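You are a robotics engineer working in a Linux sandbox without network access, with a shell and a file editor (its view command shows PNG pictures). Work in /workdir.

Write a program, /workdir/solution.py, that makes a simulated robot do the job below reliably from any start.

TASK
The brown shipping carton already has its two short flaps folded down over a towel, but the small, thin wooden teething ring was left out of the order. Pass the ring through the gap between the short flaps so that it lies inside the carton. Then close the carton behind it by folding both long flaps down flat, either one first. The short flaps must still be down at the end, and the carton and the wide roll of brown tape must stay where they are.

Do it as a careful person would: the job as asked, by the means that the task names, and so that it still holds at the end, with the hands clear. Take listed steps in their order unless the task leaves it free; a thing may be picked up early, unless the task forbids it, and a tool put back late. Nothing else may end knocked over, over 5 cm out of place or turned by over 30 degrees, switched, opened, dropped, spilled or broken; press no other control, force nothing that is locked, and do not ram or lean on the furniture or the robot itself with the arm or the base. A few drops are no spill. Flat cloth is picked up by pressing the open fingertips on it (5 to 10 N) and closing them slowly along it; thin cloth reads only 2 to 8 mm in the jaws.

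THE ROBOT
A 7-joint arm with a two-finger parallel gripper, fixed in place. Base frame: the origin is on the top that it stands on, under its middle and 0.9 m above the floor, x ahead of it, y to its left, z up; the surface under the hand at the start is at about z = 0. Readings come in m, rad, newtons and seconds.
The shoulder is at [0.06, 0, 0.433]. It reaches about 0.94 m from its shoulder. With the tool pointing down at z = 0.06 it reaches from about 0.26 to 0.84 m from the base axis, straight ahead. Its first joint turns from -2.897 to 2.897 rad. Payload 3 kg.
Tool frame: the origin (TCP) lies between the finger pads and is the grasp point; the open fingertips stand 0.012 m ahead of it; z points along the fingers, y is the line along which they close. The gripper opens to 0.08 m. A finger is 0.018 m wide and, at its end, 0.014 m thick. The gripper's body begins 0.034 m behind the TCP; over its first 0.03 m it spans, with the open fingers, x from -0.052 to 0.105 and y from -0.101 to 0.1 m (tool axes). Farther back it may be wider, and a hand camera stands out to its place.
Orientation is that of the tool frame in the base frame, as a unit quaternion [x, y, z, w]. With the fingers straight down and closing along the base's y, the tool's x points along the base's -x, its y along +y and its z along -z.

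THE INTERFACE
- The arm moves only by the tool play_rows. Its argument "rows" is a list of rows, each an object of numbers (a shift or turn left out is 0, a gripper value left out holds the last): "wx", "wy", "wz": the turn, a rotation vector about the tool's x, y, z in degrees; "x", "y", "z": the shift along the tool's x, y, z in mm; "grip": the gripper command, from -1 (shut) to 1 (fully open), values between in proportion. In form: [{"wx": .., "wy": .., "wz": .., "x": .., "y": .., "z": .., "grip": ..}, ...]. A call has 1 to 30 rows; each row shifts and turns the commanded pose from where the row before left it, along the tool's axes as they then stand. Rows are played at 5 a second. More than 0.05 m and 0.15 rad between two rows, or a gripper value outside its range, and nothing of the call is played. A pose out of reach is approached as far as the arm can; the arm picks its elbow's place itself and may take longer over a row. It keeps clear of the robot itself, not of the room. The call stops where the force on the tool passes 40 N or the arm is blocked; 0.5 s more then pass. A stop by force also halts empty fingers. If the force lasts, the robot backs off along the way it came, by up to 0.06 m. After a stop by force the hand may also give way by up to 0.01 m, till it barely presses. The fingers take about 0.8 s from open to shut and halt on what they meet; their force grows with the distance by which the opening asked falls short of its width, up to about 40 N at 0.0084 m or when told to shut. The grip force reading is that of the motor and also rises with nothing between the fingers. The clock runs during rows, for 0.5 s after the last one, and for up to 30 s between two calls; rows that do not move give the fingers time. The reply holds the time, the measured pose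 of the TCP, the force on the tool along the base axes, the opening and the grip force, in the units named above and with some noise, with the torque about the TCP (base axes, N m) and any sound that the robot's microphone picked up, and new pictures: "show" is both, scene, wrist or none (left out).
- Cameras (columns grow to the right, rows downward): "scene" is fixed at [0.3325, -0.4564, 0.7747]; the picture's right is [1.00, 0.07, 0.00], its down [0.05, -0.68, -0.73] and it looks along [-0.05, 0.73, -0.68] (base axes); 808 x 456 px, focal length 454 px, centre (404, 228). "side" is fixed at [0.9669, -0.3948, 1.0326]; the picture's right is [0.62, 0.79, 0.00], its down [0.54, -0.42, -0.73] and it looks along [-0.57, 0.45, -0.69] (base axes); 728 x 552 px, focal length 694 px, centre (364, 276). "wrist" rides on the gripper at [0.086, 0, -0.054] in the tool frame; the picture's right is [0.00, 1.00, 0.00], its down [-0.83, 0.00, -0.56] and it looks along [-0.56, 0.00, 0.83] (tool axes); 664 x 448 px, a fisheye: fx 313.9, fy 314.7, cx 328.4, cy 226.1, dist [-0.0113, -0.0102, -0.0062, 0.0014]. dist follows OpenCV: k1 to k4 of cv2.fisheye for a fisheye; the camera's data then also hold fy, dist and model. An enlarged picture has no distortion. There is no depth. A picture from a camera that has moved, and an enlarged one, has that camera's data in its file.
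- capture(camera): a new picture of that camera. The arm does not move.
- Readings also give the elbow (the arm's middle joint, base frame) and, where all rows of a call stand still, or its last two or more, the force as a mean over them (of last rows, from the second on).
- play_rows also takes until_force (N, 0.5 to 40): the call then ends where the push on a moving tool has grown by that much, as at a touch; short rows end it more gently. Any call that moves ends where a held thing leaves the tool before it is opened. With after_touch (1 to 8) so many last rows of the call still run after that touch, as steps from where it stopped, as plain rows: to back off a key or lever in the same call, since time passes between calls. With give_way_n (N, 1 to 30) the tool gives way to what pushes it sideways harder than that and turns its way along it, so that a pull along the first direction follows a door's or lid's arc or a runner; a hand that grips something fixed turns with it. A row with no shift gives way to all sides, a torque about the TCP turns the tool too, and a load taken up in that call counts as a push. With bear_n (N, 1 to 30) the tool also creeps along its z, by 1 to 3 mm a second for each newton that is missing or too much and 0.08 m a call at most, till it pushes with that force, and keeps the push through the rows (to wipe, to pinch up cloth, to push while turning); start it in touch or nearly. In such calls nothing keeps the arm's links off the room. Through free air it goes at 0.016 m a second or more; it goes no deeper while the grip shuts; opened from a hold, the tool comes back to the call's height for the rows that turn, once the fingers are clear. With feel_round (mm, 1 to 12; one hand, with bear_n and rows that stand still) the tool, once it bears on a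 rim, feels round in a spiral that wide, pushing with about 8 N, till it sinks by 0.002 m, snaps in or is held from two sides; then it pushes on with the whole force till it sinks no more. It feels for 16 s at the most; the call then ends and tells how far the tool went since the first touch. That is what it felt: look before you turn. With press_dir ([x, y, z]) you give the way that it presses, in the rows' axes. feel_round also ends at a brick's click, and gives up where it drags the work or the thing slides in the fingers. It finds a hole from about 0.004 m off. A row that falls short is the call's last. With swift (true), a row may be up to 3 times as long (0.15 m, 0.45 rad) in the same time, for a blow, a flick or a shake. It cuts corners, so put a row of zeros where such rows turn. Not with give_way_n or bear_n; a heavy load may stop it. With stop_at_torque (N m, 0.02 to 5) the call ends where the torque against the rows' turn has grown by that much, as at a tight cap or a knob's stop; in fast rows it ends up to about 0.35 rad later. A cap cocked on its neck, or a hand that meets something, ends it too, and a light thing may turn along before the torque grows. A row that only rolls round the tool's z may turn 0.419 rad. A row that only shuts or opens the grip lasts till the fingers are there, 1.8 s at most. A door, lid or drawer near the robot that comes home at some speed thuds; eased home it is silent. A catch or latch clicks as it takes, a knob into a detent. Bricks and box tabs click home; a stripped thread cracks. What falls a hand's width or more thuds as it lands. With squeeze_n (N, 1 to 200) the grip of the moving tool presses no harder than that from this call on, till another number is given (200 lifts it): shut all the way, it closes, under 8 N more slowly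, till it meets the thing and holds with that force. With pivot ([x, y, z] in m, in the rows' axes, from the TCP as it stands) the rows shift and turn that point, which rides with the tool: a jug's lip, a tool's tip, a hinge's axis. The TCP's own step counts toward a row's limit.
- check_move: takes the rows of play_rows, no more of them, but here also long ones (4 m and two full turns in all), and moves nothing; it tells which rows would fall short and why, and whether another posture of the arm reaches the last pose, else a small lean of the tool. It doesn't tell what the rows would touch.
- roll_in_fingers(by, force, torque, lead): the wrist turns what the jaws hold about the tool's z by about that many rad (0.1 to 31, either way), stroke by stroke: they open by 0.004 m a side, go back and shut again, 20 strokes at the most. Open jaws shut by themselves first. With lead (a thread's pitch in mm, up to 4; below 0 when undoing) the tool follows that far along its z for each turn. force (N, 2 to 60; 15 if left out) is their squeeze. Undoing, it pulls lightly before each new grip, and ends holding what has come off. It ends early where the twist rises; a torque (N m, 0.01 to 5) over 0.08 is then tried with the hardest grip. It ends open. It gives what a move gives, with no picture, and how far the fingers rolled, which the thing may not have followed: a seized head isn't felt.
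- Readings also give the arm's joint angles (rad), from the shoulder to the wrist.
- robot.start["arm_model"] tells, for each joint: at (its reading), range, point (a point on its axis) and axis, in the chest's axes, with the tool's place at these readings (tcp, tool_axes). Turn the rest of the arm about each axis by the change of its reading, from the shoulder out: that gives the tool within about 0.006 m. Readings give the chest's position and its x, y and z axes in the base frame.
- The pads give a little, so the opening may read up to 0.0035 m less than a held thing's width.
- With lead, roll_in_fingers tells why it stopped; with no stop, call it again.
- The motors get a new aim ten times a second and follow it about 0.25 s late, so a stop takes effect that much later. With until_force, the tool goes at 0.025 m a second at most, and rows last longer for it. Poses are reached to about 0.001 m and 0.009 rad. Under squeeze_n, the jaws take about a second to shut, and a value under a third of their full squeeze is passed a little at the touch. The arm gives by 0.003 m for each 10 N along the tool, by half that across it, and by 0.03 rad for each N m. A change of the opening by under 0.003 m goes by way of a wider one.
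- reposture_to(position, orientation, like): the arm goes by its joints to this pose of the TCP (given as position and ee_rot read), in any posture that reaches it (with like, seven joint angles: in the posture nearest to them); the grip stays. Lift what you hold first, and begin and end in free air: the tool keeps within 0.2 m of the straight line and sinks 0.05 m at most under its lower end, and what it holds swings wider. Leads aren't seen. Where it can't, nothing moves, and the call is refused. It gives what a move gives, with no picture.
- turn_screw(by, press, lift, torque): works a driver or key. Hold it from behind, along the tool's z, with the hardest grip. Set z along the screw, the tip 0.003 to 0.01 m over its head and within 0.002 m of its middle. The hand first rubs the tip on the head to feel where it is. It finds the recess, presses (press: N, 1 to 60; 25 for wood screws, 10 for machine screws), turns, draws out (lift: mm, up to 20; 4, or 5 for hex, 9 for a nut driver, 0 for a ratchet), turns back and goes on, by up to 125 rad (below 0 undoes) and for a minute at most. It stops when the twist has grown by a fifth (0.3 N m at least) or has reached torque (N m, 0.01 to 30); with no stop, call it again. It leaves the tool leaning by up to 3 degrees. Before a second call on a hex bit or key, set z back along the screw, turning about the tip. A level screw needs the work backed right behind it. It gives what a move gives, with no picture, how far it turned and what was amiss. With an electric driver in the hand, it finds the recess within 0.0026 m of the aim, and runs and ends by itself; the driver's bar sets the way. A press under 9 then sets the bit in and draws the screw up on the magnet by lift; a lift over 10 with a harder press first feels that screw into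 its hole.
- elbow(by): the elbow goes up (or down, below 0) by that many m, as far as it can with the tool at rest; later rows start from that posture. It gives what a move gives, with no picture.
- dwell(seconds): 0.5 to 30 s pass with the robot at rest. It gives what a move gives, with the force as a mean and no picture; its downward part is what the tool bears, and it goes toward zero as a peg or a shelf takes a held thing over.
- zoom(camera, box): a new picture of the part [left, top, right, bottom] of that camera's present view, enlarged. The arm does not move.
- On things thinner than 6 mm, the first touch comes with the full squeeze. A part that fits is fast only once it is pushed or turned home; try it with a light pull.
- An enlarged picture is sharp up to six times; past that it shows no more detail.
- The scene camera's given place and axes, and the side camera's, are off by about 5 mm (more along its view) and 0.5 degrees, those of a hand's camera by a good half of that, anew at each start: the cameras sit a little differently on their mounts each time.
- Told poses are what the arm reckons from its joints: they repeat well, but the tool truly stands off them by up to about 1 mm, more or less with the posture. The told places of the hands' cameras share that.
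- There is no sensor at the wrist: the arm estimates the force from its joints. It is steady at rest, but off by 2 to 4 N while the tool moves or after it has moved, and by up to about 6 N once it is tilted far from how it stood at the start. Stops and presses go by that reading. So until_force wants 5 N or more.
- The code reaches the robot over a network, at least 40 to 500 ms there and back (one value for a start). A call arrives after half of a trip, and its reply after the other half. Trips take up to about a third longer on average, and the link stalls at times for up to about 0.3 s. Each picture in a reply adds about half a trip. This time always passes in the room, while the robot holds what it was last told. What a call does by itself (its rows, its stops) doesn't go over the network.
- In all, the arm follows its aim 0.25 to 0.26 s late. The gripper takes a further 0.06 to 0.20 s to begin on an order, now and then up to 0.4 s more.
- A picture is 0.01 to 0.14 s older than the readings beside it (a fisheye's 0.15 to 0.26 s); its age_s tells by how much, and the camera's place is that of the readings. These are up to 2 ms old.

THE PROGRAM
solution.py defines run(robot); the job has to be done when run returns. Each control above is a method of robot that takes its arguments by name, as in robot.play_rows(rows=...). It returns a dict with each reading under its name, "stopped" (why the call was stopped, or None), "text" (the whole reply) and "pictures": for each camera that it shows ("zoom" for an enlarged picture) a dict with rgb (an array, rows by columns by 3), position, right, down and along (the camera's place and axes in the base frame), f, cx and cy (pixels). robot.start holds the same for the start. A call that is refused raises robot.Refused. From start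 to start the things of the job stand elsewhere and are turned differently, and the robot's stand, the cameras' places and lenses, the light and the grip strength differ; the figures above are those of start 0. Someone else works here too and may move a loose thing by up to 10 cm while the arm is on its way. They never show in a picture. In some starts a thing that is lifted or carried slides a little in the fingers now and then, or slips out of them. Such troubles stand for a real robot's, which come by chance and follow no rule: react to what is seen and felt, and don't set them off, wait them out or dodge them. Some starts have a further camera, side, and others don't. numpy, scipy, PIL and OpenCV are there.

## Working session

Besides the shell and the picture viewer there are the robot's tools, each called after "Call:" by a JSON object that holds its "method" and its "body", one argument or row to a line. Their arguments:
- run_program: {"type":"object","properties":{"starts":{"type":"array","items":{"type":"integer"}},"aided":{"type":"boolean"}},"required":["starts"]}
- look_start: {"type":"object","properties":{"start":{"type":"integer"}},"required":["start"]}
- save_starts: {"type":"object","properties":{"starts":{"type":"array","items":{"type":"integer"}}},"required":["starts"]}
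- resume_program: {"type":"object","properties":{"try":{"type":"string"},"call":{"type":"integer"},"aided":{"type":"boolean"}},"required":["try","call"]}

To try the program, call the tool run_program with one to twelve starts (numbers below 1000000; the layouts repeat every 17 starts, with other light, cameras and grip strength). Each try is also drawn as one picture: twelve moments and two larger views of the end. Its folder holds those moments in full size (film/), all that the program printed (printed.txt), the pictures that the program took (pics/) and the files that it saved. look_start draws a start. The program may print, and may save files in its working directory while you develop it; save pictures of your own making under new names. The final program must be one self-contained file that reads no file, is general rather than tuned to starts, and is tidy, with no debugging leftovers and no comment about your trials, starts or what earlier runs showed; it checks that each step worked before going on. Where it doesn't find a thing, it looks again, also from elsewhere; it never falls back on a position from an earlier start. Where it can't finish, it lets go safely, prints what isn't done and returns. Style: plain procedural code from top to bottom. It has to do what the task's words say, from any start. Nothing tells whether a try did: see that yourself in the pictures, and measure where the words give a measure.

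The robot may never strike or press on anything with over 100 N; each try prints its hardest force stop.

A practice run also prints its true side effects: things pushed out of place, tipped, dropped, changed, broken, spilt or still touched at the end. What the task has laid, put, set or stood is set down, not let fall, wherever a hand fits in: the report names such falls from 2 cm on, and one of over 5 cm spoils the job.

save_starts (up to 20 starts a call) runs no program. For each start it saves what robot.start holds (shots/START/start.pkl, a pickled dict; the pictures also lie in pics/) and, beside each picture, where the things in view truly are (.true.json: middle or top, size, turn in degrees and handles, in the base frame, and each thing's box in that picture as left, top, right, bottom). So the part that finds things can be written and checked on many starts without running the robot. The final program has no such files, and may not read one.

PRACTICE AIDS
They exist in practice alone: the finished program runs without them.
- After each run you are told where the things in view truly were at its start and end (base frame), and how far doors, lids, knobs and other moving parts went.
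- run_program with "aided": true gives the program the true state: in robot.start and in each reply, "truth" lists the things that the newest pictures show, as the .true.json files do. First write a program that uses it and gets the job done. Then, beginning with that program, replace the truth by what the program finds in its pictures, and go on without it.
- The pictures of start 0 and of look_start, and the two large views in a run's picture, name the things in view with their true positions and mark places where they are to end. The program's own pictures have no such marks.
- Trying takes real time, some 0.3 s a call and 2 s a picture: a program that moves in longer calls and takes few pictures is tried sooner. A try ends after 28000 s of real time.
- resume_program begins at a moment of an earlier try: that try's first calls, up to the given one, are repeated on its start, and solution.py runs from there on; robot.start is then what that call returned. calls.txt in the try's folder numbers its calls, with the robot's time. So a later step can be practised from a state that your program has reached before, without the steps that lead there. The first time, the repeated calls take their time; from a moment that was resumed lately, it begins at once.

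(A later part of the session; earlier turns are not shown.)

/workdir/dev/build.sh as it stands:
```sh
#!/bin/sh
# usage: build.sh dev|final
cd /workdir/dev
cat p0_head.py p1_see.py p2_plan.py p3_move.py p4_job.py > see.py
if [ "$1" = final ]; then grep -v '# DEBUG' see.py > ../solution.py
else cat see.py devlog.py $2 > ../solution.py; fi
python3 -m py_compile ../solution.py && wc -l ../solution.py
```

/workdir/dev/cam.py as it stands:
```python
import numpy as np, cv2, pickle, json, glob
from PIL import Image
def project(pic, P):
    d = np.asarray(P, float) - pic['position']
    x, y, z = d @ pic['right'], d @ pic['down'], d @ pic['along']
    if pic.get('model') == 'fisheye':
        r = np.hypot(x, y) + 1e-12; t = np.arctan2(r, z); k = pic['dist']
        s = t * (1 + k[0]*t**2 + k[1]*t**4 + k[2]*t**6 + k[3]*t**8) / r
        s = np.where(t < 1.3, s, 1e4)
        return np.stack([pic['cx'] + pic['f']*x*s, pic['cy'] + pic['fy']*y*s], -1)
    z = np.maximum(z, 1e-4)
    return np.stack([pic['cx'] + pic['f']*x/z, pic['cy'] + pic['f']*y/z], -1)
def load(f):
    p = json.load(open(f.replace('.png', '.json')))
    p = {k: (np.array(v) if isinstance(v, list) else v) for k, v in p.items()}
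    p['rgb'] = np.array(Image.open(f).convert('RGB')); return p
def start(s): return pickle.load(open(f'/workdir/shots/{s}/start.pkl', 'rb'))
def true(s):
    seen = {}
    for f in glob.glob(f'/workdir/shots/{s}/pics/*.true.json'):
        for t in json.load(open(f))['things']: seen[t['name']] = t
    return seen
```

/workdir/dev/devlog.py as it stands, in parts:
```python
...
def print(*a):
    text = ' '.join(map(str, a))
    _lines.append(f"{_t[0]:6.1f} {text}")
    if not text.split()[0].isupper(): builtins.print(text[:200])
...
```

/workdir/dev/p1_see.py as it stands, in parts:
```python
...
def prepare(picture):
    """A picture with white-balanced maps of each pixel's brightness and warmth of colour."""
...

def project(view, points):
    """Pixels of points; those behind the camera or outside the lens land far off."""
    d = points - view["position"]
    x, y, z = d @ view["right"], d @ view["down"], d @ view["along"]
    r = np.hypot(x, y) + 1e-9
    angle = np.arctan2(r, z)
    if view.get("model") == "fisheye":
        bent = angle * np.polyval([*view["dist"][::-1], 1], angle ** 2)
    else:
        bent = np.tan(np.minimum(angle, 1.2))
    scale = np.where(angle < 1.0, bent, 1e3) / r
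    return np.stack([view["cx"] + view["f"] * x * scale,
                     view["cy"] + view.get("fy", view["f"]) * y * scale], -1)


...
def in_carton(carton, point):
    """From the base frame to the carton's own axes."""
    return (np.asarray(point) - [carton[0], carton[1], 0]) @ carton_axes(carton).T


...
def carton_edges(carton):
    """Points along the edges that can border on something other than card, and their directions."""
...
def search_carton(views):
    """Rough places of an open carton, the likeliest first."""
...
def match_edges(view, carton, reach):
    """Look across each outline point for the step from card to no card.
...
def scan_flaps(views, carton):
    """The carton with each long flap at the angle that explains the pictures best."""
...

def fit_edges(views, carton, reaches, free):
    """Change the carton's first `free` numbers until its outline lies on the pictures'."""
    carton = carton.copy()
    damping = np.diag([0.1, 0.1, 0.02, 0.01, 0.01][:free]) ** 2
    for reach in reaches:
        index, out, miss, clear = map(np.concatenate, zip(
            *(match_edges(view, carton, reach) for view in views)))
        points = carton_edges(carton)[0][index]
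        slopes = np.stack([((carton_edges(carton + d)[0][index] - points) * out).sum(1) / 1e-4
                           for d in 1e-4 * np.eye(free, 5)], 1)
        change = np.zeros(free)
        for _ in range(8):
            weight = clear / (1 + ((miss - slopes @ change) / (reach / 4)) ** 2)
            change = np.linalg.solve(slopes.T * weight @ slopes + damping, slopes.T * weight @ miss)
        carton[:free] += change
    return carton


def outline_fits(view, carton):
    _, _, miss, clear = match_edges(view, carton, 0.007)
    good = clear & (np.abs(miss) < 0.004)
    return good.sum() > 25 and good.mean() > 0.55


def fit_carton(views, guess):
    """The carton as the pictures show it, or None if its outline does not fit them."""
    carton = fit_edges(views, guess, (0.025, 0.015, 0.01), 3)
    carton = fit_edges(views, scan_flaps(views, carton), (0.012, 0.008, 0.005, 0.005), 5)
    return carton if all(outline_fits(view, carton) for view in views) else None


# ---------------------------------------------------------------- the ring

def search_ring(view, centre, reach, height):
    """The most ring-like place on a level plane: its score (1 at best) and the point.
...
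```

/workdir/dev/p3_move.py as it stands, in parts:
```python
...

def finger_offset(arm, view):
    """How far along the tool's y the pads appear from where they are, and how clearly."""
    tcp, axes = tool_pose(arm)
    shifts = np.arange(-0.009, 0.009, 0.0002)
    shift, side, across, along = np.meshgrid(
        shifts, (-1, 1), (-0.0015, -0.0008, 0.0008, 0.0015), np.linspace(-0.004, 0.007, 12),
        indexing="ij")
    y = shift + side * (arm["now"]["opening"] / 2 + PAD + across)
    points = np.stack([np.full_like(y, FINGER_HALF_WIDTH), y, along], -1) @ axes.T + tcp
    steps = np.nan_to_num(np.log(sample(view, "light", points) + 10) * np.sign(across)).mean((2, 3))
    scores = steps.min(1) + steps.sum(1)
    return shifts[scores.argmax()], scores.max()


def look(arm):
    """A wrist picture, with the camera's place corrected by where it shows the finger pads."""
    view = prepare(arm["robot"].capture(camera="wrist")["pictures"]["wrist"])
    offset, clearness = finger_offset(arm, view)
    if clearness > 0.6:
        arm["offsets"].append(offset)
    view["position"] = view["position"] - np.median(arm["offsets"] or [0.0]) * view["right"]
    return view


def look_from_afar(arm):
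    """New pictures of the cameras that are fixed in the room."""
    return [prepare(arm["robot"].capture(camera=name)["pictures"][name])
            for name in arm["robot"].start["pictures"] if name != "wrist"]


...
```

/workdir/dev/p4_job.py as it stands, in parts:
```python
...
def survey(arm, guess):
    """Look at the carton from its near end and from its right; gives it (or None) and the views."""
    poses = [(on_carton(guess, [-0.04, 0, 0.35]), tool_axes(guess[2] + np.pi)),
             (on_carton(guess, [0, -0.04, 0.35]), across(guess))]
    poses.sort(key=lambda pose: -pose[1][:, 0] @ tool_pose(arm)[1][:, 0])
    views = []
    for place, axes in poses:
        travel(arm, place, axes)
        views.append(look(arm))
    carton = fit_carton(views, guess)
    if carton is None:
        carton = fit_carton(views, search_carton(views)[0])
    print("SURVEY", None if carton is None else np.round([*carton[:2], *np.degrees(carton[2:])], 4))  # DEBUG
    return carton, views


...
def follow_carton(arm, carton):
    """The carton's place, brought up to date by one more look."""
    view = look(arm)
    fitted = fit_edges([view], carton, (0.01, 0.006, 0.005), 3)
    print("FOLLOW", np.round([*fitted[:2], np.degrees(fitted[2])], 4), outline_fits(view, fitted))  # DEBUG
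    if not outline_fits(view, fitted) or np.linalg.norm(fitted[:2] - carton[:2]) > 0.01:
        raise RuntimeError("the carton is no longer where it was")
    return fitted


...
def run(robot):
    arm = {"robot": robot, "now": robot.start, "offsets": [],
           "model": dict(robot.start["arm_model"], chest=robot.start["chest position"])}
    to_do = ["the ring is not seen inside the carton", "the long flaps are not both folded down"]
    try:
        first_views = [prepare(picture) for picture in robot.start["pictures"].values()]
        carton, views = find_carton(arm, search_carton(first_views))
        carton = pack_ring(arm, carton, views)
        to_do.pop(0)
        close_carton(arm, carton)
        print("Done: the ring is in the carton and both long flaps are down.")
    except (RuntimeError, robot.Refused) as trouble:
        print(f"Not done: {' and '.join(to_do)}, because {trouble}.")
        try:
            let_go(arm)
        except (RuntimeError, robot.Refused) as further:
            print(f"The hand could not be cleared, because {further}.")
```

View /workdir/runs/006_start21/film.png

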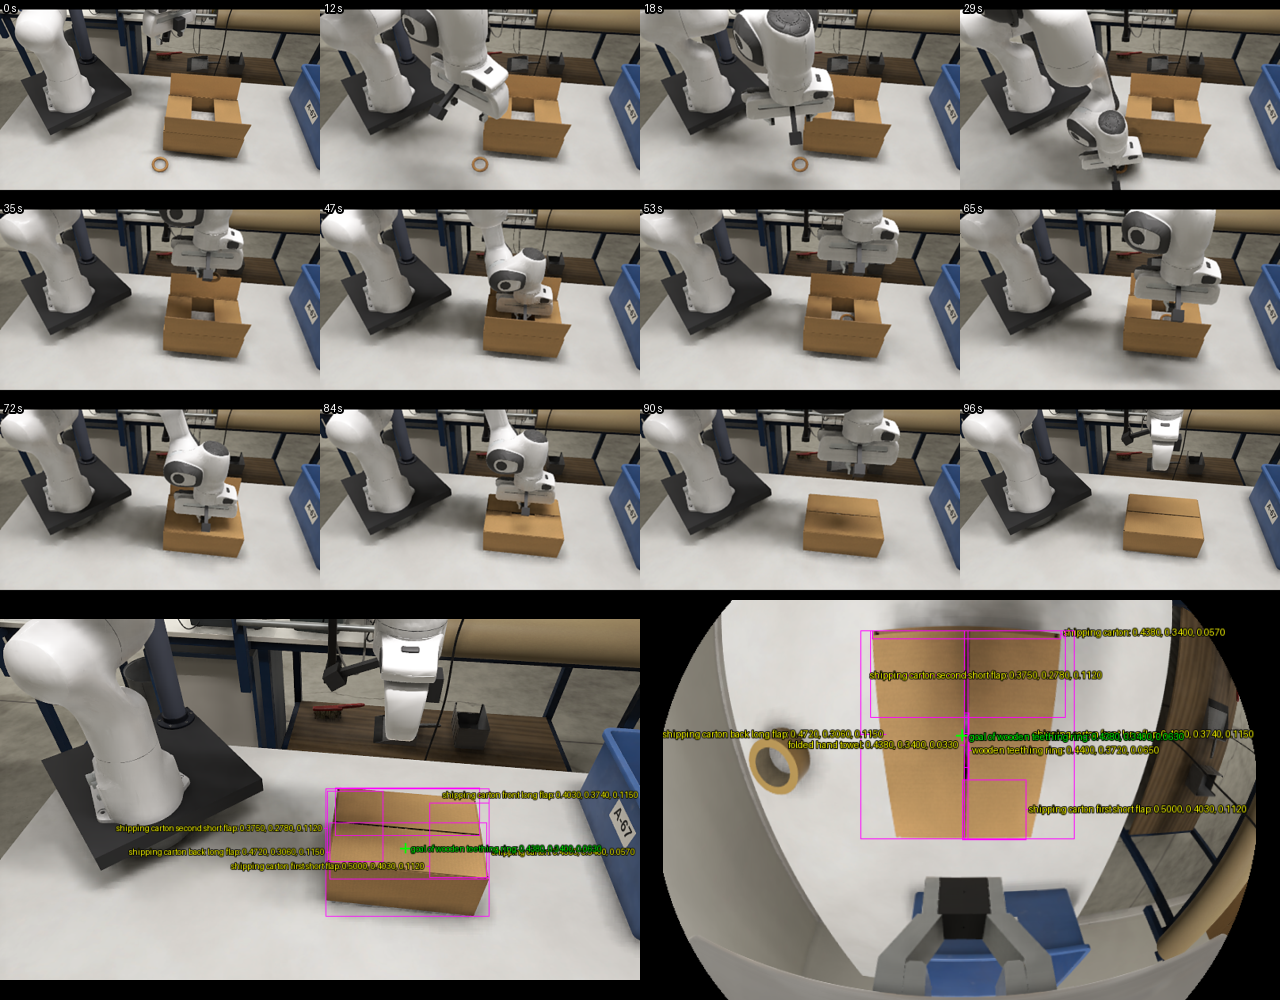

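```bash
cd /workdir/dev
python3 - <<'E'
s = open('p1_see.py').read()
a, b = s.index('def fit_edges'), s.index('def outline_fits')
s = s[:a] + '''def edge_equations(view, carton, reach):
    """How far each outline point is off, how the carton and the camera's mount move it, and
    whether it is clear."""
    index, out, miss, clear = match_edges(view, carton, reach)
    points = carton_edges(carton)[0][index]
    by_carton = [((carton_edges(carton + d)[0][index] - points) * out).sum(1) / 1e-4
                 for d in 1e-4 * np.eye(5)]
    axes = np.array([view["right"], view["down"], view["along"]])
    by_mount = [-out @ axes.T, np.cross(out, points - view["position"]) @ axes.T]
    return miss, np.column_stack(by_carton + by_mount), clear


def fit_edges(views, carton, reaches, free):
    """Lay the carton's outline on the pictures' by changing the first `free` of eleven numbers:
    the carton's five, then the six of the camera's mount. Gives carton and mount error."""
    numbers = np.concatenate([carton, np.zeros(6)])
    damping = np.diag([0.1, 0.1, 0.02, 0.01, 0.01, 0.4, 0.4, 0.4, 0.25, 0.25, 0.25][:free]) ** 2
    for reach in reaches:
        miss, slopes, clear = map(np.concatenate, zip(
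            *(edge_equations(remount(view, numbers[5:]), numbers[:5], reach) for view in views)))
        slopes, change = slopes[:, :free], np.zeros(free)
        pull = damping @ (numbers * (np.arange(11) >= 5))[:free]
        for _ in range(8):
            weighted = slopes.T * clear / (1 + ((miss - slopes @ change) / (reach / 4)) ** 2)
            change = np.linalg.solve(weighted @ slopes + damping, weighted @ miss - pull)
        numbers[:free] += change
    return numbers[:5], numbers[5:]


''' + s[b:]
a, b = s.index('def fit_carton'), s.index('# ---------------------------------------------------------------- the ring')
s = s[:a] + '''def fit_carton(views, guess):
    """The carton (None if its outline does not fit) and the mount error that two views show."""
    carton, _ = fit_edges(views, guess, (0.025, 0.015, 0.01), 3)
    carton, error = fit_edges(views, scan_flaps(views, carton), (0.016, 0.012, 0.008, 0.005, 0.005), 11)
    fits = all(outline_fits(remount(view, error), carton) for view in views)
    return (carton, error) if fits else (None, np.zeros(6))


''' + s[b:]
s = s.replace('''def project(view, points):''', '''def remount(view, error):
    """The view with its camera shifted (three numbers) and turned (three) along its own axes."""
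    axes = np.array([view["right"], view["down"], view["along"]])
    right, down, along = Rotation.from_rotvec(error[3:]).as_matrix().T @ axes
    return dict(view, position=view["position"] + error[:3] @ axes,
                right=right, down=down, along=along)


def project(view, points):''')
open('p1_see.py', 'w').write(s)
E
./build.sh dev; ls ../runs/006_start21/pics | tr '\n' ' '; cat ../runs/006_start21/pics/003_wrist.json | head -c 700
cat > t9.py <<'E'
from see import *
import cam, glob, sys
np.set_printoptions(precision=1, suppress=True, linewidth=180)
for d, c in (('006_start21', (0.438, 0.34)), ('006_start22', (0.3175, 0.247))):
    V = [prepare(cam.load(f)) for f in sorted(glob.glob(f'../runs/{d}/pics/*_wrist.png'))[1:]]
    tr = np.array([*c, np.pi/4, np.radians(104), np.radians(100)])
    def rep(f): return f"{in_carton(tr, [*f[:2], 0])[:2]*1000} {np.degrees(f[2:] - tr[2:])}"
    for i in (0, 8, 12):
        f, e = fit_carton(V[i:i+2], tr + [0.01, -0.01, 0.05, 0, 0])
        print(d, i, rep(f), e[:3]*1000, np.degrees(e[3:]))
        if i == 0: f0, e0 = f, e
    for i in (6, 7, 10):
        print('   follow', i, rep(fit_edges([remount(V[i], e0)], f0, (0.01, 0.006, 0.005), 3)[0]))
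    for i in (2, 3, 4, 5): print('   ring', search_ring(remount(V[i], e0), np.array([0.45, 0.132]) if '21' in d else np.array([0.355, -0.028]), 0.02, 0.005)[1]*1000)
E
python3 t9.py
```

```text
768 ../solution.py
000_scene.json 000_scene.png 000_side.json 000_side.png 000_wrist.json 000_wrist.png 003_wrist.json 003_wrist.png 007_wrist.json 007_wrist.png 011_wrist.json 011_wrist.png 016_wrist.json 016_wrist.png 018_wrist.json 018_wrist.png 021_wrist.json 021_wrist.png 030_wrist.json 030_wrist.png 032_wrist.json 032_wrist.png 043_wrist.json 043_wrist.png 047_wrist.json 047_wrist.png 052_wrist.json 052_wrist.png 060_wrist.json 060_wrist.png 068_wrist.json 068_wrist.png 072_wrist.json 072_wrist.png {"position": [0.3414, 0.2502, 0.4047], "right": [-0.7044, 0.7098, 0.0011], "down": [0.5891, 0.5838, 0.5588], "along": [0.396, 0.3943, -0.8293], "f": 313.9, "cx": 328.4, "cy": 226.1, "fy": 314.7, "dist": [-0.0113, -0.0102, -0.0062, 0.0014], "model": "fisheye", "age_s": 0.234}006_start21 0 [ 0.5 -0. ] [-0.1 -0.7  2. ] [-2.2 -1.6  2.4] [-1.  -0.2 -0.1]
006_start21 8 [ 0.7 -0. ] [-0.1 -0.7  1.8] [-2.4 -2.5  2.6] [-1.1 -0.2 -0.1]
006_start21 12 [-0.6 -0.2] [  -0.  -103.1  -99.3] [-1.1  0.9  6.3] [-0.4 -0.2 -0.1]
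   follow 6 [ 0.5 -0.1] [-0.1 -0.7  2. ]
   follow 7 [ 0.3 -2.8] [-0.2 -0.7  2. ]
   follow 10 [ 0.5 -1.2] [-0.1 -0.7  2. ]
   ring [451.3 132.7   5. ]
   ring [450.7 132.7   5. ]
   ring [452.7 130.7   5. ]
   ring [454.7 128.7   5. ]
006_start22 0 [-0.2  1.1] [ 0.1 -0.6  1.9] [ 1.2 -4.6  1. ] [-0.7  0.1  0.1]
006_start22 8 [-0.1  0. ] [ 0.1 -0.2  1.4] [ 1.  -6.8  1.2] [-1.1  0.1  0.1]
006_start22 12 [-1.7  1.2] [   0.1 -102.8  -98.8] [ 2.5 -1.7  4.8] [-0.   0.1  0. ]
   follow 6 [-0.7  0.4] [ 0.1 -0.6  1.9]
   follow 7 [-0.9 -1.7] [ 0.1 -0.6  1.9]
   follow 10 [-0.8 -0.5] [ 0.  -0.6  1.9]
   ring [355.7 -28.    5. ]
   ring [355.7 -28.7   5. ]
   ring [354.3 -30.    5. ]
   ring [353. -32.   5.]
```

```bash
cd /workdir/dev
python3 - <<'E'
s = open('p1_see.py').read()
s = s.replace("0.4, 0.4, 0.4, 0.25, 0.25, 0.25]", "0.4, 0.4, 0.4, 1.5, 1.5, 1.5]")
open('p1_see.py', 'w').write(s)
s = open('p3_move.py').read()
a, b = s.index('def finger_offset'), s.index('def look_from_afar')
open('finger.txt', 'w').write(s[a:b])
s = s[:a] + '''def look(arm):
    """A wrist picture, corrected for how the camera really sits on the hand."""
    picture = arm["robot"].capture(camera="wrist")["pictures"]["wrist"]
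    return remount(prepare(picture), arm["mount"])


''' + s[b:]
open('p3_move.py', 'w').write(s)
s = open('p4_job.py').read()
s = s.replace('''    carton = fit_carton(views, guess)
    if carton is None:
        carton = fit_carton(views, search_carton(views)[0])
''', '''    carton, error = fit_carton(views, guess)
    if carton is None:
        carton, error = fit_carton(views, search_carton(views)[0])
    arm["mount"] = arm["mount"] + error
''').replace("np.degrees(carton[2:])], 4))  # DEBUG\n    return carton, views", "np.degrees(carton[2:])], 4), np.round(arm['mount'] * 1000, 1))  # DEBUG\n    return carton, [remount(view, error) for view in views]")
s = s.replace("fitted = fit_edges(", "fitted, _ = fit_edges(").replace('"offsets": []', '"mount": np.zeros(6)')
open('p4_job.py', 'w').write(s)
E
./build.sh dev; python3 t9.py
```

```text
751 ../solution.py
006_start21 0 [-0.1  0.1] [-0.2 -0.4  1.6] [-2.8  3.2  2.6] [-0.1 -0.  -0. ]
006_start21 8 [ 0.2 -0.9] [-0.1  0.3  0.8] [-3.   2.7  2.8] [-0.2 -0.  -0. ]
006_start21 12 [-0.6 -0.3] [  -0.1 -103.1  -99.1] [-2.4  3.1  6.6] [-0. -0. -0.]
   follow 6 [0.  0.9] [-0.1 -0.4  1.6]
   follow 7 [0.3 0.3] [-0.2 -0.4  1.6]
   follow 10 [-0.  -1.4] [-0.1 -0.4  1.6]
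   ring [451.3 130.7   5. ]
   ring [451.3 131.3   5. ]
   ring [450.7 132.    5. ]
   ring [451.3 131.3   5. ]
006_start22 0 [-0.6  1.3] [ 0.1 -0.5  1.6] [ 2.3 -1.4  1.2] [-0.1  0.   0. ]
006_start22 8 [-0.5 -0. ] [0.1 0.2 0.9] [ 1.9 -1.6  1.4] [-0.1  0.   0. ]
006_start22 12 [-1.6  1.2] [   0.1 -102.9  -98.8] [ 3.3 -1.6  4.8] [-0.  0.  0.]
   follow 6 [-1.2  0.9] [ 0.1 -0.5  1.6]
   follow 7 [-1.6  0.4] [ 0.1 -0.5  1.6]
   follow 10 [-1.2 -0.6] [ 0.1 -0.5  1.6]
   ring [355.  -29.3   5. ]
   ring [355.  -28.7   5. ]
   ring [354.3 -28.7   5. ]
   ring [353.7 -29.3   5. ]
```

Call:
{"method": "run_program", "body": {
  "starts": [17,18,19,20,23,24,25,26]
}}

```text
start 17: the program ran to its end; ended at 101 s after 58 calls; force stops 0; side effects: none; picture: runs/007_start17/film.png
truly, at the start (base frame, m): wooden teething ring middle [0.489, -0.025, 0.005], turned 3.0 degrees; shipping carton middle [0.311, 0.382, 0.057], turned -135.0 degrees; shipping carton front long flap middle [0.237, 0.456, 0.159], turned to 104.0 degrees (shut 0.0, open 165.0); shipping carton back long flap middle [0.383, 0.31, 0.16], turned to 100.0 degrees (shut 0.0, open 165.0); shipping carton first short flap middle [0.374, 0.444, 0.112], turned to -0.0 degrees (shut 0.0, open 165.0); shipping carton second short flap middle [0.249, 0.319, 0.112], turned to -0.0 degrees (shut 0.0, open 165.0); folded hand towel middle [0.311, 0.382, 0.033], turned -135.0 degrees; parcel tape roll middle [0.573, 0.191, 0.024], turned -135.0 degrees
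truly, at the end (base frame, m): wooden teething ring middle [0.277, 0.384, 0.065], turned 52.0 degrees; shipping carton middle [0.311, 0.382, 0.057], turned -135.0 degrees; shipping carton front long flap middle [0.277, 0.416, 0.115], turned to -0.0 degrees (shut 0.0, open 165.0); shipping carton back long flap middle [0.345, 0.348, 0.115], turned to -0.0 degrees (shut 0.0, open 165.0); shipping carton second short flap middle [0.249, 0.319, 0.112], turned to -0.0 degrees (shut 0.0, open 165.0); shipping carton first short flap middle [0.374, 0.444, 0.112], turned to -0.0 degrees (shut 0.0, open 165.0); folded hand towel middle [0.311, 0.382, 0.033], turned -135.0 degrees
truly, parts that move: shipping carton front long flap turns from 0 (shut) to 165 (open) degrees: 104 at the start, -0 to 104 on the way, -0 at the end; shipping carton back long flap turns from 0 (shut) to 165 (open) degrees: 100 at the start, -0 to 100 on the way, -0 at the end; shipping carton first short flap turns from 0 (shut) to 165 (open) degrees: -0 at the start, -0 to -0 on the way, -0 at the end; shipping carton second short flap turns from 0 (shut) to 165 (open) degrees: -0 at the start, -0 to -0 on the way, -0 at the end; paper stop slides from -500 (shut) to 500 (open) mm: 0 at the start, 0 to 0 on the way, 0 at the end
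Done: the ring is in the carton and both long flaps are down.

start 18: the program ran to its end; ended at 105 s after 58 calls; force stops 0; side effects: none; picture: runs/007_start18/film.png
truly, at the start (base frame, m): wooden teething ring middle [0.629, 0.291, 0.005], turned 132.0 degrees; shipping carton middle [0.579, 0.509, 0.057], turned -135.0 degrees; shipping carton front long flap middle [0.505, 0.582, 0.159], turned to 104.0 degrees (shut 0.0, open 165.0); shipping carton back long flap middle [0.651, 0.437, 0.16], turned to 100.0 degrees (shut 0.0, open 165.0); shipping carton second short flap middle [0.517, 0.446, 0.112], turned to -0.0 degrees (shut 0.0, open 165.0); shipping carton first short flap middle [0.641, 0.571, 0.112], turned to -0.0 degrees (shut 0.0, open 165.0)
truly, at the end (base frame, m): wooden teething ring middle [0.576, 0.545, 0.065], turned 123.0 degrees; shipping carton middle [0.579, 0.509, 0.057], turned -135.0 degrees; shipping carton front long flap middle [0.545, 0.543, 0.115], turned to -0.0 degrees (shut 0.0, open 165.0); shipping carton back long flap middle [0.613, 0.475, 0.115], turned to -0.0 degrees (shut 0.0, open 165.0); shipping carton second short flap middle [0.517, 0.446, 0.112], turned to -0.0 degrees (shut 0.0, open 165.0); shipping carton first short flap middle [0.641, 0.571, 0.112], turned to -0.0 degrees (shut 0.0, open 165.0); folded hand towel middle [0.579, 0.509, 0.033], turned -135.0 degrees
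truly, parts that move: shipping carton front long flap turns from 0 (shut) to 165 (open) degrees: 104 at the start, -0 to 104 on the way, -0 at the end; shipping carton back long flap turns from 0 (shut) to 165 (open) degrees: 100 at the start, -0 to 100 on the way, -0 at the end; shipping carton second short flap turns from 0 (shut) to 165 (open) degrees: -0 at the start, -0 to -0 on the way, -0 at the end; shipping carton first short flap turns from 0 (shut) to 165 (open) degrees: -0 at the start, -0 to -0 on the way, -0 at the end
Done: the ring is in the carton and both long flaps are down.

start 19: the program ran to its end; ended at 118 s after 56 calls; force stops 0; side effects: none; picture: runs/007_start19/film.png
truly, at the start (base frame, m): wooden teething ring middle [0.257, 0.296, 0.005], turned -110.0 degrees; shipping carton middle [0.239, 0.522, 0.057], turned -135.0 degrees; shipping carton front long flap middle [0.165, 0.596, 0.159], turned to 104.0 degrees (shut 0.0, open 165.0); shipping carton back long flap middle [0.311, 0.45, 0.16], turned to 100.0 degrees (shut 0.0, open 165.0); shipping carton second short flap middle [0.177, 0.459, 0.112], turned to -0.0 degrees (shut 0.0, open 165.0)
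truly, at the end (base frame, m): wooden teething ring middle [0.237, 0.557, 0.065], turned -122.0 degrees; shipping carton middle [0.239, 0.522, 0.057], turned -135.0 degrees; shipping carton front long flap middle [0.205, 0.556, 0.115], turned to -0.0 degrees (shut 0.0, open 165.0); shipping carton back long flap middle [0.273, 0.488, 0.115], turned to -0.0 degrees (shut 0.0, open 165.0); shipping carton second short flap middle [0.177, 0.459, 0.112], turned to -0.0 degrees (shut 0.0, open 165.0); shipping carton first short flap middle [0.301, 0.584, 0.112], turned to -0.0 degrees (shut 0.0, open 165.0); folded hand towel middle [0.239, 0.522, 0.033], turned -135.0 degrees
truly, parts that move: shipping carton front long flap turns from 0 (shut) to 165 (open) degrees: 104 at the start, -0 to 104 on the way, -0 at the end; shipping carton back long flap turns from 0 (shut) to 165 (open) degrees: 100 at the start, -0 to 100 on the way, -0 at the end; shipping carton second short flap turns from 0 (shut) to 165 (open) degrees: -0 at the start, -0 to -0 on the way, -0 at the end; shipping carton first short flap turns from 0 (shut) to 165 (open) degrees: -0 at the start, -0 to -0 on the way, -0 at the end
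Done: the ring is in the carton and both long flaps are down.

start 20: the program ran to its end; ended at 99 s after 56 calls; force stops 0; side effects: none; picture: runs/007_start20/film.png
truly, at the start (base frame, m): wooden teething ring middle [0.48, 0.258, 0.005], turned -130.0 degrees; shipping carton middle [0.466, 0.466, 0.057], turned -135.0 degrees; shipping carton front long flap middle [0.392, 0.54, 0.159], turned to 104.0 degrees (shut 0.0, open 165.0); shipping carton back long flap middle [0.538, 0.394, 0.16], turned to 100.0 degrees (shut 0.0, open 165.0); shipping carton second short flap middle [0.404, 0.404, 0.112], turned to -0.0 degrees (shut 0.0, open 165.0); shipping carton first short flap middle [0.528, 0.528, 0.112], turned to -0.0 degrees (shut 0.0, open 165.0); folded hand towel middle [0.466, 0.466, 0.033], turned -135.0 degrees
truly, at the end (base frame, m): wooden teething ring middle [0.464, 0.502, 0.065], turned -127.0 degrees; shipping carton middle [0.466, 0.466, 0.057], turned -135.0 degrees; shipping carton front long flap middle [0.432, 0.5, 0.115], turned to -0.0 degrees (shut 0.0, open 165.0); shipping carton back long flap middle [0.5, 0.432, 0.115], turned to -0.0 degrees (shut 0.0, open 165.0); shipping carton second short flap middle [0.404, 0.404, 0.112], turned to -0.0 degrees (shut 0.0, open 165.0); shipping carton first short flap middle [0.529, 0.529, 0.112], turned to -0.0 degrees (shut 0.0, open 165.0); folded hand towel middle [0.466, 0.466, 0.033], turned -135.0 degrees
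truly, parts that move: shipping carton front long flap turns from 0 (shut) to 165 (open) degrees: 104 at the start, -0 to 104 on the way, -0 at the end; shipping carton back long flap turns from 0 (shut) to 165 (open) degrees: 100 at the start, -0 to 100 on the way, -0 at the end; shipping carton second short flap turns from 0 (shut) to 165 (open) degrees: -0 at the start, -0 to -0 on the way, -0 at the end; shipping carton first short flap turns from 0 (shut) to 165 (open) degrees: -0 at the start, -0 to -0 on the way, -0 at the end
Done: the ring is in the carton and both long flaps are down.

start 23: the program ran to its end; ended at 98 s after 56 calls; force stops 0; side effects: none; picture: runs/007_start23/film.png
truly, at the start (base frame, m): wooden teething ring middle [0.692, 0.038, 0.005], turned 83.0 degrees; shipping carton middle [0.499, 0.429, 0.057], turned -135.0 degrees; shipping carton front long flap middle [0.425, 0.502, 0.159], turned to 104.0 degrees (shut 0.0, open 165.0); shipping carton back long flap middle [0.571, 0.357, 0.16], turned to 100.0 degrees (shut 0.0, open 165.0); shipping carton second short flap middle [0.437, 0.366, 0.112], turned to -0.0 degrees (shut 0.0, open 165.0); folded hand towel middle [0.499, 0.429, 0.033], turned -135.0 degrees; parcel tape roll middle [0.761, 0.238, 0.024], turned -135.0 degrees; shipping carton first short flap middle [0.562, 0.491, 0.112], turned to -0.0 degrees (shut 0.0, open 165.0)
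truly, at the end (base frame, m): wooden teething ring middle [0.464, 0.431, 0.065], turned 127.0 degrees; shipping carton middle [0.499, 0.429, 0.057], turned -135.0 degrees; shipping carton front long flap middle [0.465, 0.463, 0.115], turned to -0.0 degrees (shut 0.0, open 165.0); shipping carton back long flap middle [0.533, 0.394, 0.115], turned to -0.0 degrees (shut 0.0, open 165.0); shipping carton second short flap middle [0.437, 0.366, 0.112], turned to -0.0 degrees (shut 0.0, open 165.0); shipping carton first short flap middle [0.562, 0.491, 0.112], turned to -0.0 degrees (shut 0.0, open 165.0); folded hand towel middle [0.499, 0.429, 0.033], turned -135.0 degrees
truly, parts that move: shipping carton front long flap turns from 0 (shut) to 165 (open) degrees: 104 at the start, -0 to 104 on the way, -0 at the end; shipping carton back long flap turns from 0 (shut) to 165 (open) degrees: 100 at the start, -0 to 100 on the way, -0 at the end; shipping carton second short flap turns from 0 (shut) to 165 (open) degrees: -0 at the start, -0 to -0 on the way, -0 at the end; shipping carton first short flap turns from 0 (shut) to 165 (open) degrees: -0 at the start, -0 to -0 on the way, -0 at the end; paper stop slides from -500 (shut) to 500 (open) mm: 0 at the start, 0 to 0 on the way, 0 at the end
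Done: the ring is in the carton and both long flaps are down.

start 24: the program ran to its end; ended at 124 s after 58 calls; force stops 0; side effects: none; picture: runs/007_start24/film.png
truly, at the start (base frame, m): wooden teething ring middle [0.549, 0.148, 0.005], turned 137.0 degrees; shipping carton middle [0.484, 0.364, 0.057], turned -135.0 degrees; shipping carton front long flap middle [0.41, 0.438, 0.159], turned to 104.0 degrees (shut 0.0, open 165.0); shipping carton back long flap middle [0.556, 0.293, 0.16], turned to 100.0 degrees (shut 0.0, open 165.0); shipping carton second short flap middle [0.422, 0.302, 0.112], turned to -0.0 degrees (shut 0.0, open 165.0); shipping carton first short flap middle [0.547, 0.427, 0.112], turned to -0.0 degrees (shut 0.0, open 165.0)
truly, at the end (base frame, m): wooden teething ring middle [0.482, 0.4, 0.065], turned 137.0 degrees; shipping carton middle [0.485, 0.365, 0.057], turned -135.0 degrees; shipping carton front long flap middle [0.451, 0.399, 0.115], turned to -0.0 degrees (shut 0.0, open 165.0); shipping carton back long flap middle [0.519, 0.331, 0.115], turned to -0.0 degrees (shut 0.0, open 165.0); shipping carton second short flap middle [0.423, 0.302, 0.112], turned to -0.0 degrees (shut 0.0, open 165.0); shipping carton first short flap middle [0.547, 0.427, 0.112], turned to -0.0 degrees (shut 0.0, open 165.0); folded hand towel middle [0.485, 0.365, 0.033], turned -135.0 degrees
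truly, parts that move: shipping carton front long flap turns from 0 (shut) to 165 (open) degrees: 104 at the start, -0 to 104.1 on the way, -0 at the end; shipping carton back long flap turns from 0 (shut) to 165 (open) degrees: 100 at the start, -0 to 107.7 on the way, -0 at the end; shipping carton second short flap turns from 0 (shut) to 165 (open) degrees: -0 at the start, -0 to -0 on the way, -0 at the end; shipping carton first short flap turns from 0 (shut) to 165 (open) degrees: -0 at the start, -0 to -0 on the way, -0 at the end
Done: the ring is in the carton and both long flaps are down.

start 25: the program ran to its end; ended at 110 s after 56 calls; force stops 0; side effects: none; picture: runs/007_start25/film.png
truly, at the start (base frame, m): wooden teething ring middle [0.626, 0.168, 0.005], turned -155.0 degrees; shipping carton middle [0.471, 0.542, 0.057], turned -135.0 degrees; shipping carton front long flap middle [0.397, 0.616, 0.159], turned to 104.0 degrees (shut 0.0, open 165.0); shipping carton back long flap middle [0.543, 0.47, 0.16], turned to 100.0 degrees (shut 0.0, open 165.0); shipping carton second short flap middle [0.408, 0.479, 0.112], turned to -0.0 degrees (shut 0.0, open 165.0)
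truly, at the end (base frame, m): wooden teething ring middle [0.438, 0.544, 0.065], turned -121.0 degrees; shipping carton middle [0.471, 0.542, 0.057], turned -135.0 degrees; shipping carton front long flap middle [0.437, 0.576, 0.115], turned to -0.0 degrees (shut 0.0, open 165.0); shipping carton back long flap middle [0.505, 0.508, 0.115], turned to -0.0 degrees (shut 0.0, open 165.0); shipping carton second short flap middle [0.408, 0.479, 0.112], turned to -0.0 degrees (shut 0.0, open 165.0); shipping carton first short flap middle [0.533, 0.604, 0.112], turned to -0.0 degrees (shut 0.0, open 165.0); folded hand towel middle [0.471, 0.542, 0.033], turned -135.0 degrees
truly, parts that move: shipping carton front long flap turns from 0 (shut) to 165 (open) degrees: 104 at the start, -0 to 104.1 on the way, -0 at the end; shipping carton back long flap turns from 0 (shut) to 165 (open) degrees: 100 at the start, -0 to 100 on the way, -0 at the end; shipping carton second short flap turns from 0 (shut) to 165 (open) degrees: -0 at the start, -0 to -0 on the way, -0 at the end; shipping carton first short flap turns from 0 (shut) to 165 (open) degrees: -0 at the start, -0 to -0 on the way, -0 at the end
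Done: the ring is in the carton and both long flaps are down.

start 26: the program ran to its end; ended at 109 s after 56 calls; force stops 0; side effects: none; picture: runs/007_start26/film.png
truly, at the start (base frame, m): wooden teething ring middle [0.479, 0.011, 0.005], turned -31.0 degrees; shipping carton middle [0.352, 0.352, 0.057], turned -135.0 degrees; shipping carton front long flap middle [0.278, 0.426, 0.159], turned to 104.0 degrees (shut 0.0, open 165.0); shipping carton back long flap middle [0.424, 0.281, 0.16], turned to 100.0 degrees (shut 0.0, open 165.0); parcel tape roll middle [0.614, 0.161, 0.024], turned -135.0 degrees
truly, at the end (base frame, m): wooden teething ring middle [0.316, 0.353, 0.065], turned 16.0 degrees; shipping carton middle [0.352, 0.352, 0.057], turned -135.0 degrees; shipping carton front long flap middle [0.318, 0.386, 0.115], turned to -0.0 degrees (shut 0.0, open 165.0); shipping carton back long flap middle [0.386, 0.318, 0.115], turned to -0.0 degrees (shut 0.0, open 165.0); shipping carton second short flap middle [0.29, 0.29, 0.112], turned to -0.0 degrees (shut 0.0, open 165.0); shipping carton first short flap middle [0.415, 0.415, 0.112], turned to -0.0 degrees (shut 0.0, open 165.0); folded hand towel middle [0.352, 0.352, 0.033], turned -135.0 degrees
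truly, parts that move: shipping carton front long flap turns from 0 (shut) to 165 (open) degrees: 104 at the start, -0 to 104.1 on the way, -0 at the end; shipping carton back long flap turns from 0 (shut) to 165 (open) degrees: 100 at the start, -0 to 100 on the way, -0 at the end; shipping carton second short flap turns from 0 (shut) to 165 (open) degrees: -0 at the start, -0 to -0 on the way, -0 at the end; shipping carton first short flap turns from 0 (shut) to 165 (open) degrees: -0 at the start, -0 to -0 on the way, -0 at the end
Done: the ring is in the carton and both long flaps are down.
```

```bash
cd /workdir/runs; cut -c1-130 007_start24/log.txt; for s in 17 18 19 20 23 25 26; do echo == $s; grep -E "SURVEY|PLAN|TOUCH|GAP|DOWN" 007_start$s/log.txt | sed 's/stopped in row.*got//' | cut -c1-130; done
```

```text
  10.7 SURVEY [  0.4844   0.3646  45.2198 103.253  101.8053] [ 5.   1.3  2.6 -1.8  0.  -0. ]
  10.7 RING [0.554 0.152 0.005]
  20.4 OVERVIEW [0.55  0.146 0.005] 1.03
  20.4 PLAN [270.   -1.    0.   -0.5  34.6   0.6] [ 0.07  0.81  0.1   2.22 -0.57  0.14 -1.65]
  28.4 SEEN [0.5507 0.1467 0.005 ] 1.05 [ 0.33  0.02 -0.07  2.41  0.    0.72 -2.1 ]
  32.2 SEEN [0.55  0.148 0.005] 1.04 [ 0.29  0.5  -0.02  2.39  0.03  0.26 -2.13]
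  35.0 SEEN [0.55  0.148 0.005] 1.04 [ 0.29  0.7  -0.01  2.3   0.02  0.15 -2.1 ]
  37.6 TOUCH [0.5332 0.1304 0.0121] stopped in row 11: the force on the tool changed by as much as was asked; the commanded pose n
  42.3 GRIP 0.011
  49.4 FOLLOW [ 0.4867  0.363  45.5509] True
  53.0 FOLLOW [ 0.4851  0.3645 45.3851] True
  55.4 GAP 0.0883 None [-1.2, 0.3, 1.7] 0.0106
  55.4 DOWN [0.4666, 0.3831, 0.0786] stopped in row 13: the force on the tool changed by as much as was asked; the commanded pose 
  77.9 SURVEY [  0.4857   0.3645  45.4387 103.8406 109.1165] [ 4.8  1.   2.1 -3.2  0.1  0. ]
  77.9 RING [0.4837 0.3985 0.065 ]
  87.7 FOLLOW [ 0.486   0.3633 45.6004] True
  94.3 PRESS [0.5088, 0.3413, 0.1283] stopped in row 8: the force on the tool changed by as much as was asked; the commanded pose 
 102.8 FOLLOW [ 0.4865  0.3649 45.4859] True
 109.4 PRESS [0.4626, 0.3871, 0.1284] stopped in row 9: the force on the tool changed by as much as was asked; the commanded pose 
 123.3 SURVEY [ 0.4848  0.3638 45.4743  1.1458  1.2021] [ 5.9  0.   6.4 -3.4  0.2  0.1]
 123.3 Done: the ring is in the carton and both long flaps are down.
== 17
   7.5 SURVEY [  0.3107   0.3832  44.9321 104.1281 101.07  ] [-0.5 -2.2 -4.7 -1.5 -0.1 -0. ]
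  15.6 PLAN [225.   1.   0.   0.  35.   0.] [-0.05  0.77 -0.    2.36 -0.    0.01 -1.62]
  27.0 TOUCH [ 0.5134 -0.0253  0.0122]  [2.9, 0.3, 1.6]
  42.8 GAP 0.0879 None [2.3, -1.3, -0.2] 0.0108
  42.8 DOWN [0.2931, 0.4009, 0.0785]  [3.2, -0.5, 1.6] 0.0108
  61.2 SURVEY [  0.3105   0.3837  44.9224 103.6835 101.4174] [-0.6 -2.8 -4.3 -3.1 -0.1 -0.1]
 100.9 SURVEY [ 0.3097  0.3833 45.0296  1.1721  1.2355] [ 0.4 -3.6 -1.4 -3.  -0.1 -0.1]
== 18
   8.4 SURVEY [  0.5776   0.5102  45.0433 103.7242 100.9744] [-1.7 -3.   0.1 -2.1 -0.1 -0. ]
  16.0 PLAN [ 2.85e+02 -1.00e+00  0.00e+00 -5.00e-01  3.03e+01  2.00e-01] [ 0.2   1.    0.23  1.76 -0.46  0.43 -1.87]
  29.5 TOUCH [0.614  0.2715 0.0124]  [0.7, -0.7, 1.6]
  46.0 GAP 0.0874 None [0.2, -1.6, 2.9] 0.0108
  46.0 DOWN [0.559, 0.5284, 0.0787]  [-0.6, -1.2, 2.3] 0.0108
  64.5 SURVEY [  0.5779   0.51    45.0805 103.6547 100.9971] [-1.7 -4.   0.3 -4.  -0.1 -0.1]
 105.0 SURVEY [ 0.577   0.51   45.1029  1.118   1.1275] [-0.9 -4.8  3.  -4.  -0.1 -0.1]
== 19
   9.8 SURVEY [  0.2382   0.5244  44.9043 103.4571 101.742 ] [-0.6 -0.5  2.7 -1.   0.   0. ]
  17.2 PLAN [ 2.85e+02 -1.00e+00 -8.00e+00 -5.00e-01  3.06e+01  2.00e-01] [ 0.62  0.76  0.29  2.68  0.24 -0.25 -2.02]
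  32.4 TOUCH [0.2456 0.2769 0.0142]  [-1.2, -2.4, -0.4]
  50.1 GAP 0.0876 None [0.8, -0.4, -1.0] 0.0108
  50.1 DOWN [0.2208, 0.5427, 0.0803]  [1.3, -1.6, -1.2] 0.0108
  69.7 SURVEY [  0.2381   0.5243  44.9098 103.5635 101.7732] [-0.4 -1.   2.5 -2.3  0.1  0.1]
 116.8 SURVEY [ 0.2378  0.5237 44.9747  1.069   1.0867] [ 0.4 -1.7  6.3 -2.1  0.1  0.1]
== 20
   7.3 SURVEY [  0.4648   0.4688  45.0465 103.6534 101.5234] [-0.4  1.4  5.  -1.6  0.1  0. ]
  13.7 PLAN [ 2.70e+02 -1.00e+00 -8.00e+00  0.00e+00  2.29e+01  2.00e-01] [ 0.41  0.78  0.13  2.28  0.34  0.13 -2.19]
  25.8 TOUCH [0.4622 0.2413 0.0138]  [-0.6, 0.5, 1.0]
  41.2 GAP 0.088 None [-0.2, 0.4, 2.7] 0.0109
  41.2 DOWN [0.4473, 0.4873, 0.0792]  [-1.3, 0.5, 1.4] 0.0109
  58.4 SURVEY [  0.4649   0.4687  45.0566 103.7686 101.7027] [-0.3  1.   4.7 -2.4  0.1  0.1]
  98.9 SURVEY [ 0.4646  0.4681 45.1196  1.0315  1.2114] [ 0.5  0.5  9.  -2.6  0.1  0.1]
== 23
   7.6 SURVEY [  0.4999   0.4274  45.3141 104.7723 100.1346] [-2.  -1.4 -4.6 -1.8 -0.3 -0.2]
  14.5 PLAN [225.   1.   0.   0.  35.   0.] [ 0.06  1.05  0.    1.6   0.    0.49 -1.52]
  25.8 TOUCH [0.7174 0.037  0.0124]  [-0.5, 0.1, 1.3]
  42.0 GAP 0.088 None [-0.2, 0.1, 1.4] 0.0109
  42.0 DOWN [0.4819, 0.4461, 0.0787]  [-0.4, -0.1, 1.5] 0.0109
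  59.3 SURVEY [  0.4991   0.4275  45.2957 104.2194 100.8809] [-1.4 -2.2 -4.8 -4.  -0.5 -0.3]
  97.6 SURVEY [ 0.4988  0.4275 45.3365  0.8866  0.9976] [-1.4 -3.3 -2.1 -4.1 -0.5 -0.3]
== 25
   8.8 SURVEY [  0.4718   0.5423  45.0489 104.0335 100.7431] [ 0.9 -0.9  1.5 -2.1 -0.1 -0.1]
  15.5 PLAN [240.   1.   0.   0.  35.   0.] [ 0.29  0.97 -0.    1.78  0.    0.39 -1.54]
  28.7 TOUCH [0.6529 0.1726 0.0124]  [-0.9, -0.2, -1.4]
  45.5 GAP 0.0874 None [-1.0, -0.2, -0.4] 0.0108
  45.5 DOWN [0.454, 0.5608, 0.0789]  [-2.1, -0.1, 0.4] 0.0108
  65.1 SURVEY [  0.4719   0.5422  45.0757 104.1972 100.6694] [ 1.  -1.3  1.5 -4.  -0.2 -0.1]
 109.3 SURVEY [ 0.4701  0.5421 45.0804  1.1661  1.0444] [ 2.1 -2.6  4.3 -3.6 -0.2 -0.1]
== 26
   8.6 SURVEY [  0.3514   0.3514  45.146  105.2441 100.0226] [ 2.5  2.3 -3.9 -2.1  0.1  0.1]
  15.4 PLAN [225.   1.   0.   0.  35.   0.] [ 0.03  0.76 -0.    2.39 -0.   -0.01 -1.55]
  28.9 TOUCH [0.5029 0.0099 0.0122]  [0.3, 1.2, 0.1]
  45.9 GAP 0.088 None [0.5, 0.4, -0.1] 0.0108
  45.9 DOWN [0.3323, 0.3699, 0.0789]  [0.5, 0.6, 0.2] 0.0108
  66.2 SURVEY [  0.3511   0.352   45.0908 104.2949 100.7515] [ 1.9  1.8 -3.5 -4.5  0.2  0.1]
 109.0 SURVEY [ 0.3499  0.352  45.121   1.0508  1.1138] [ 3.2  0.9 -0.1 -4.4  0.4  0.2]
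```

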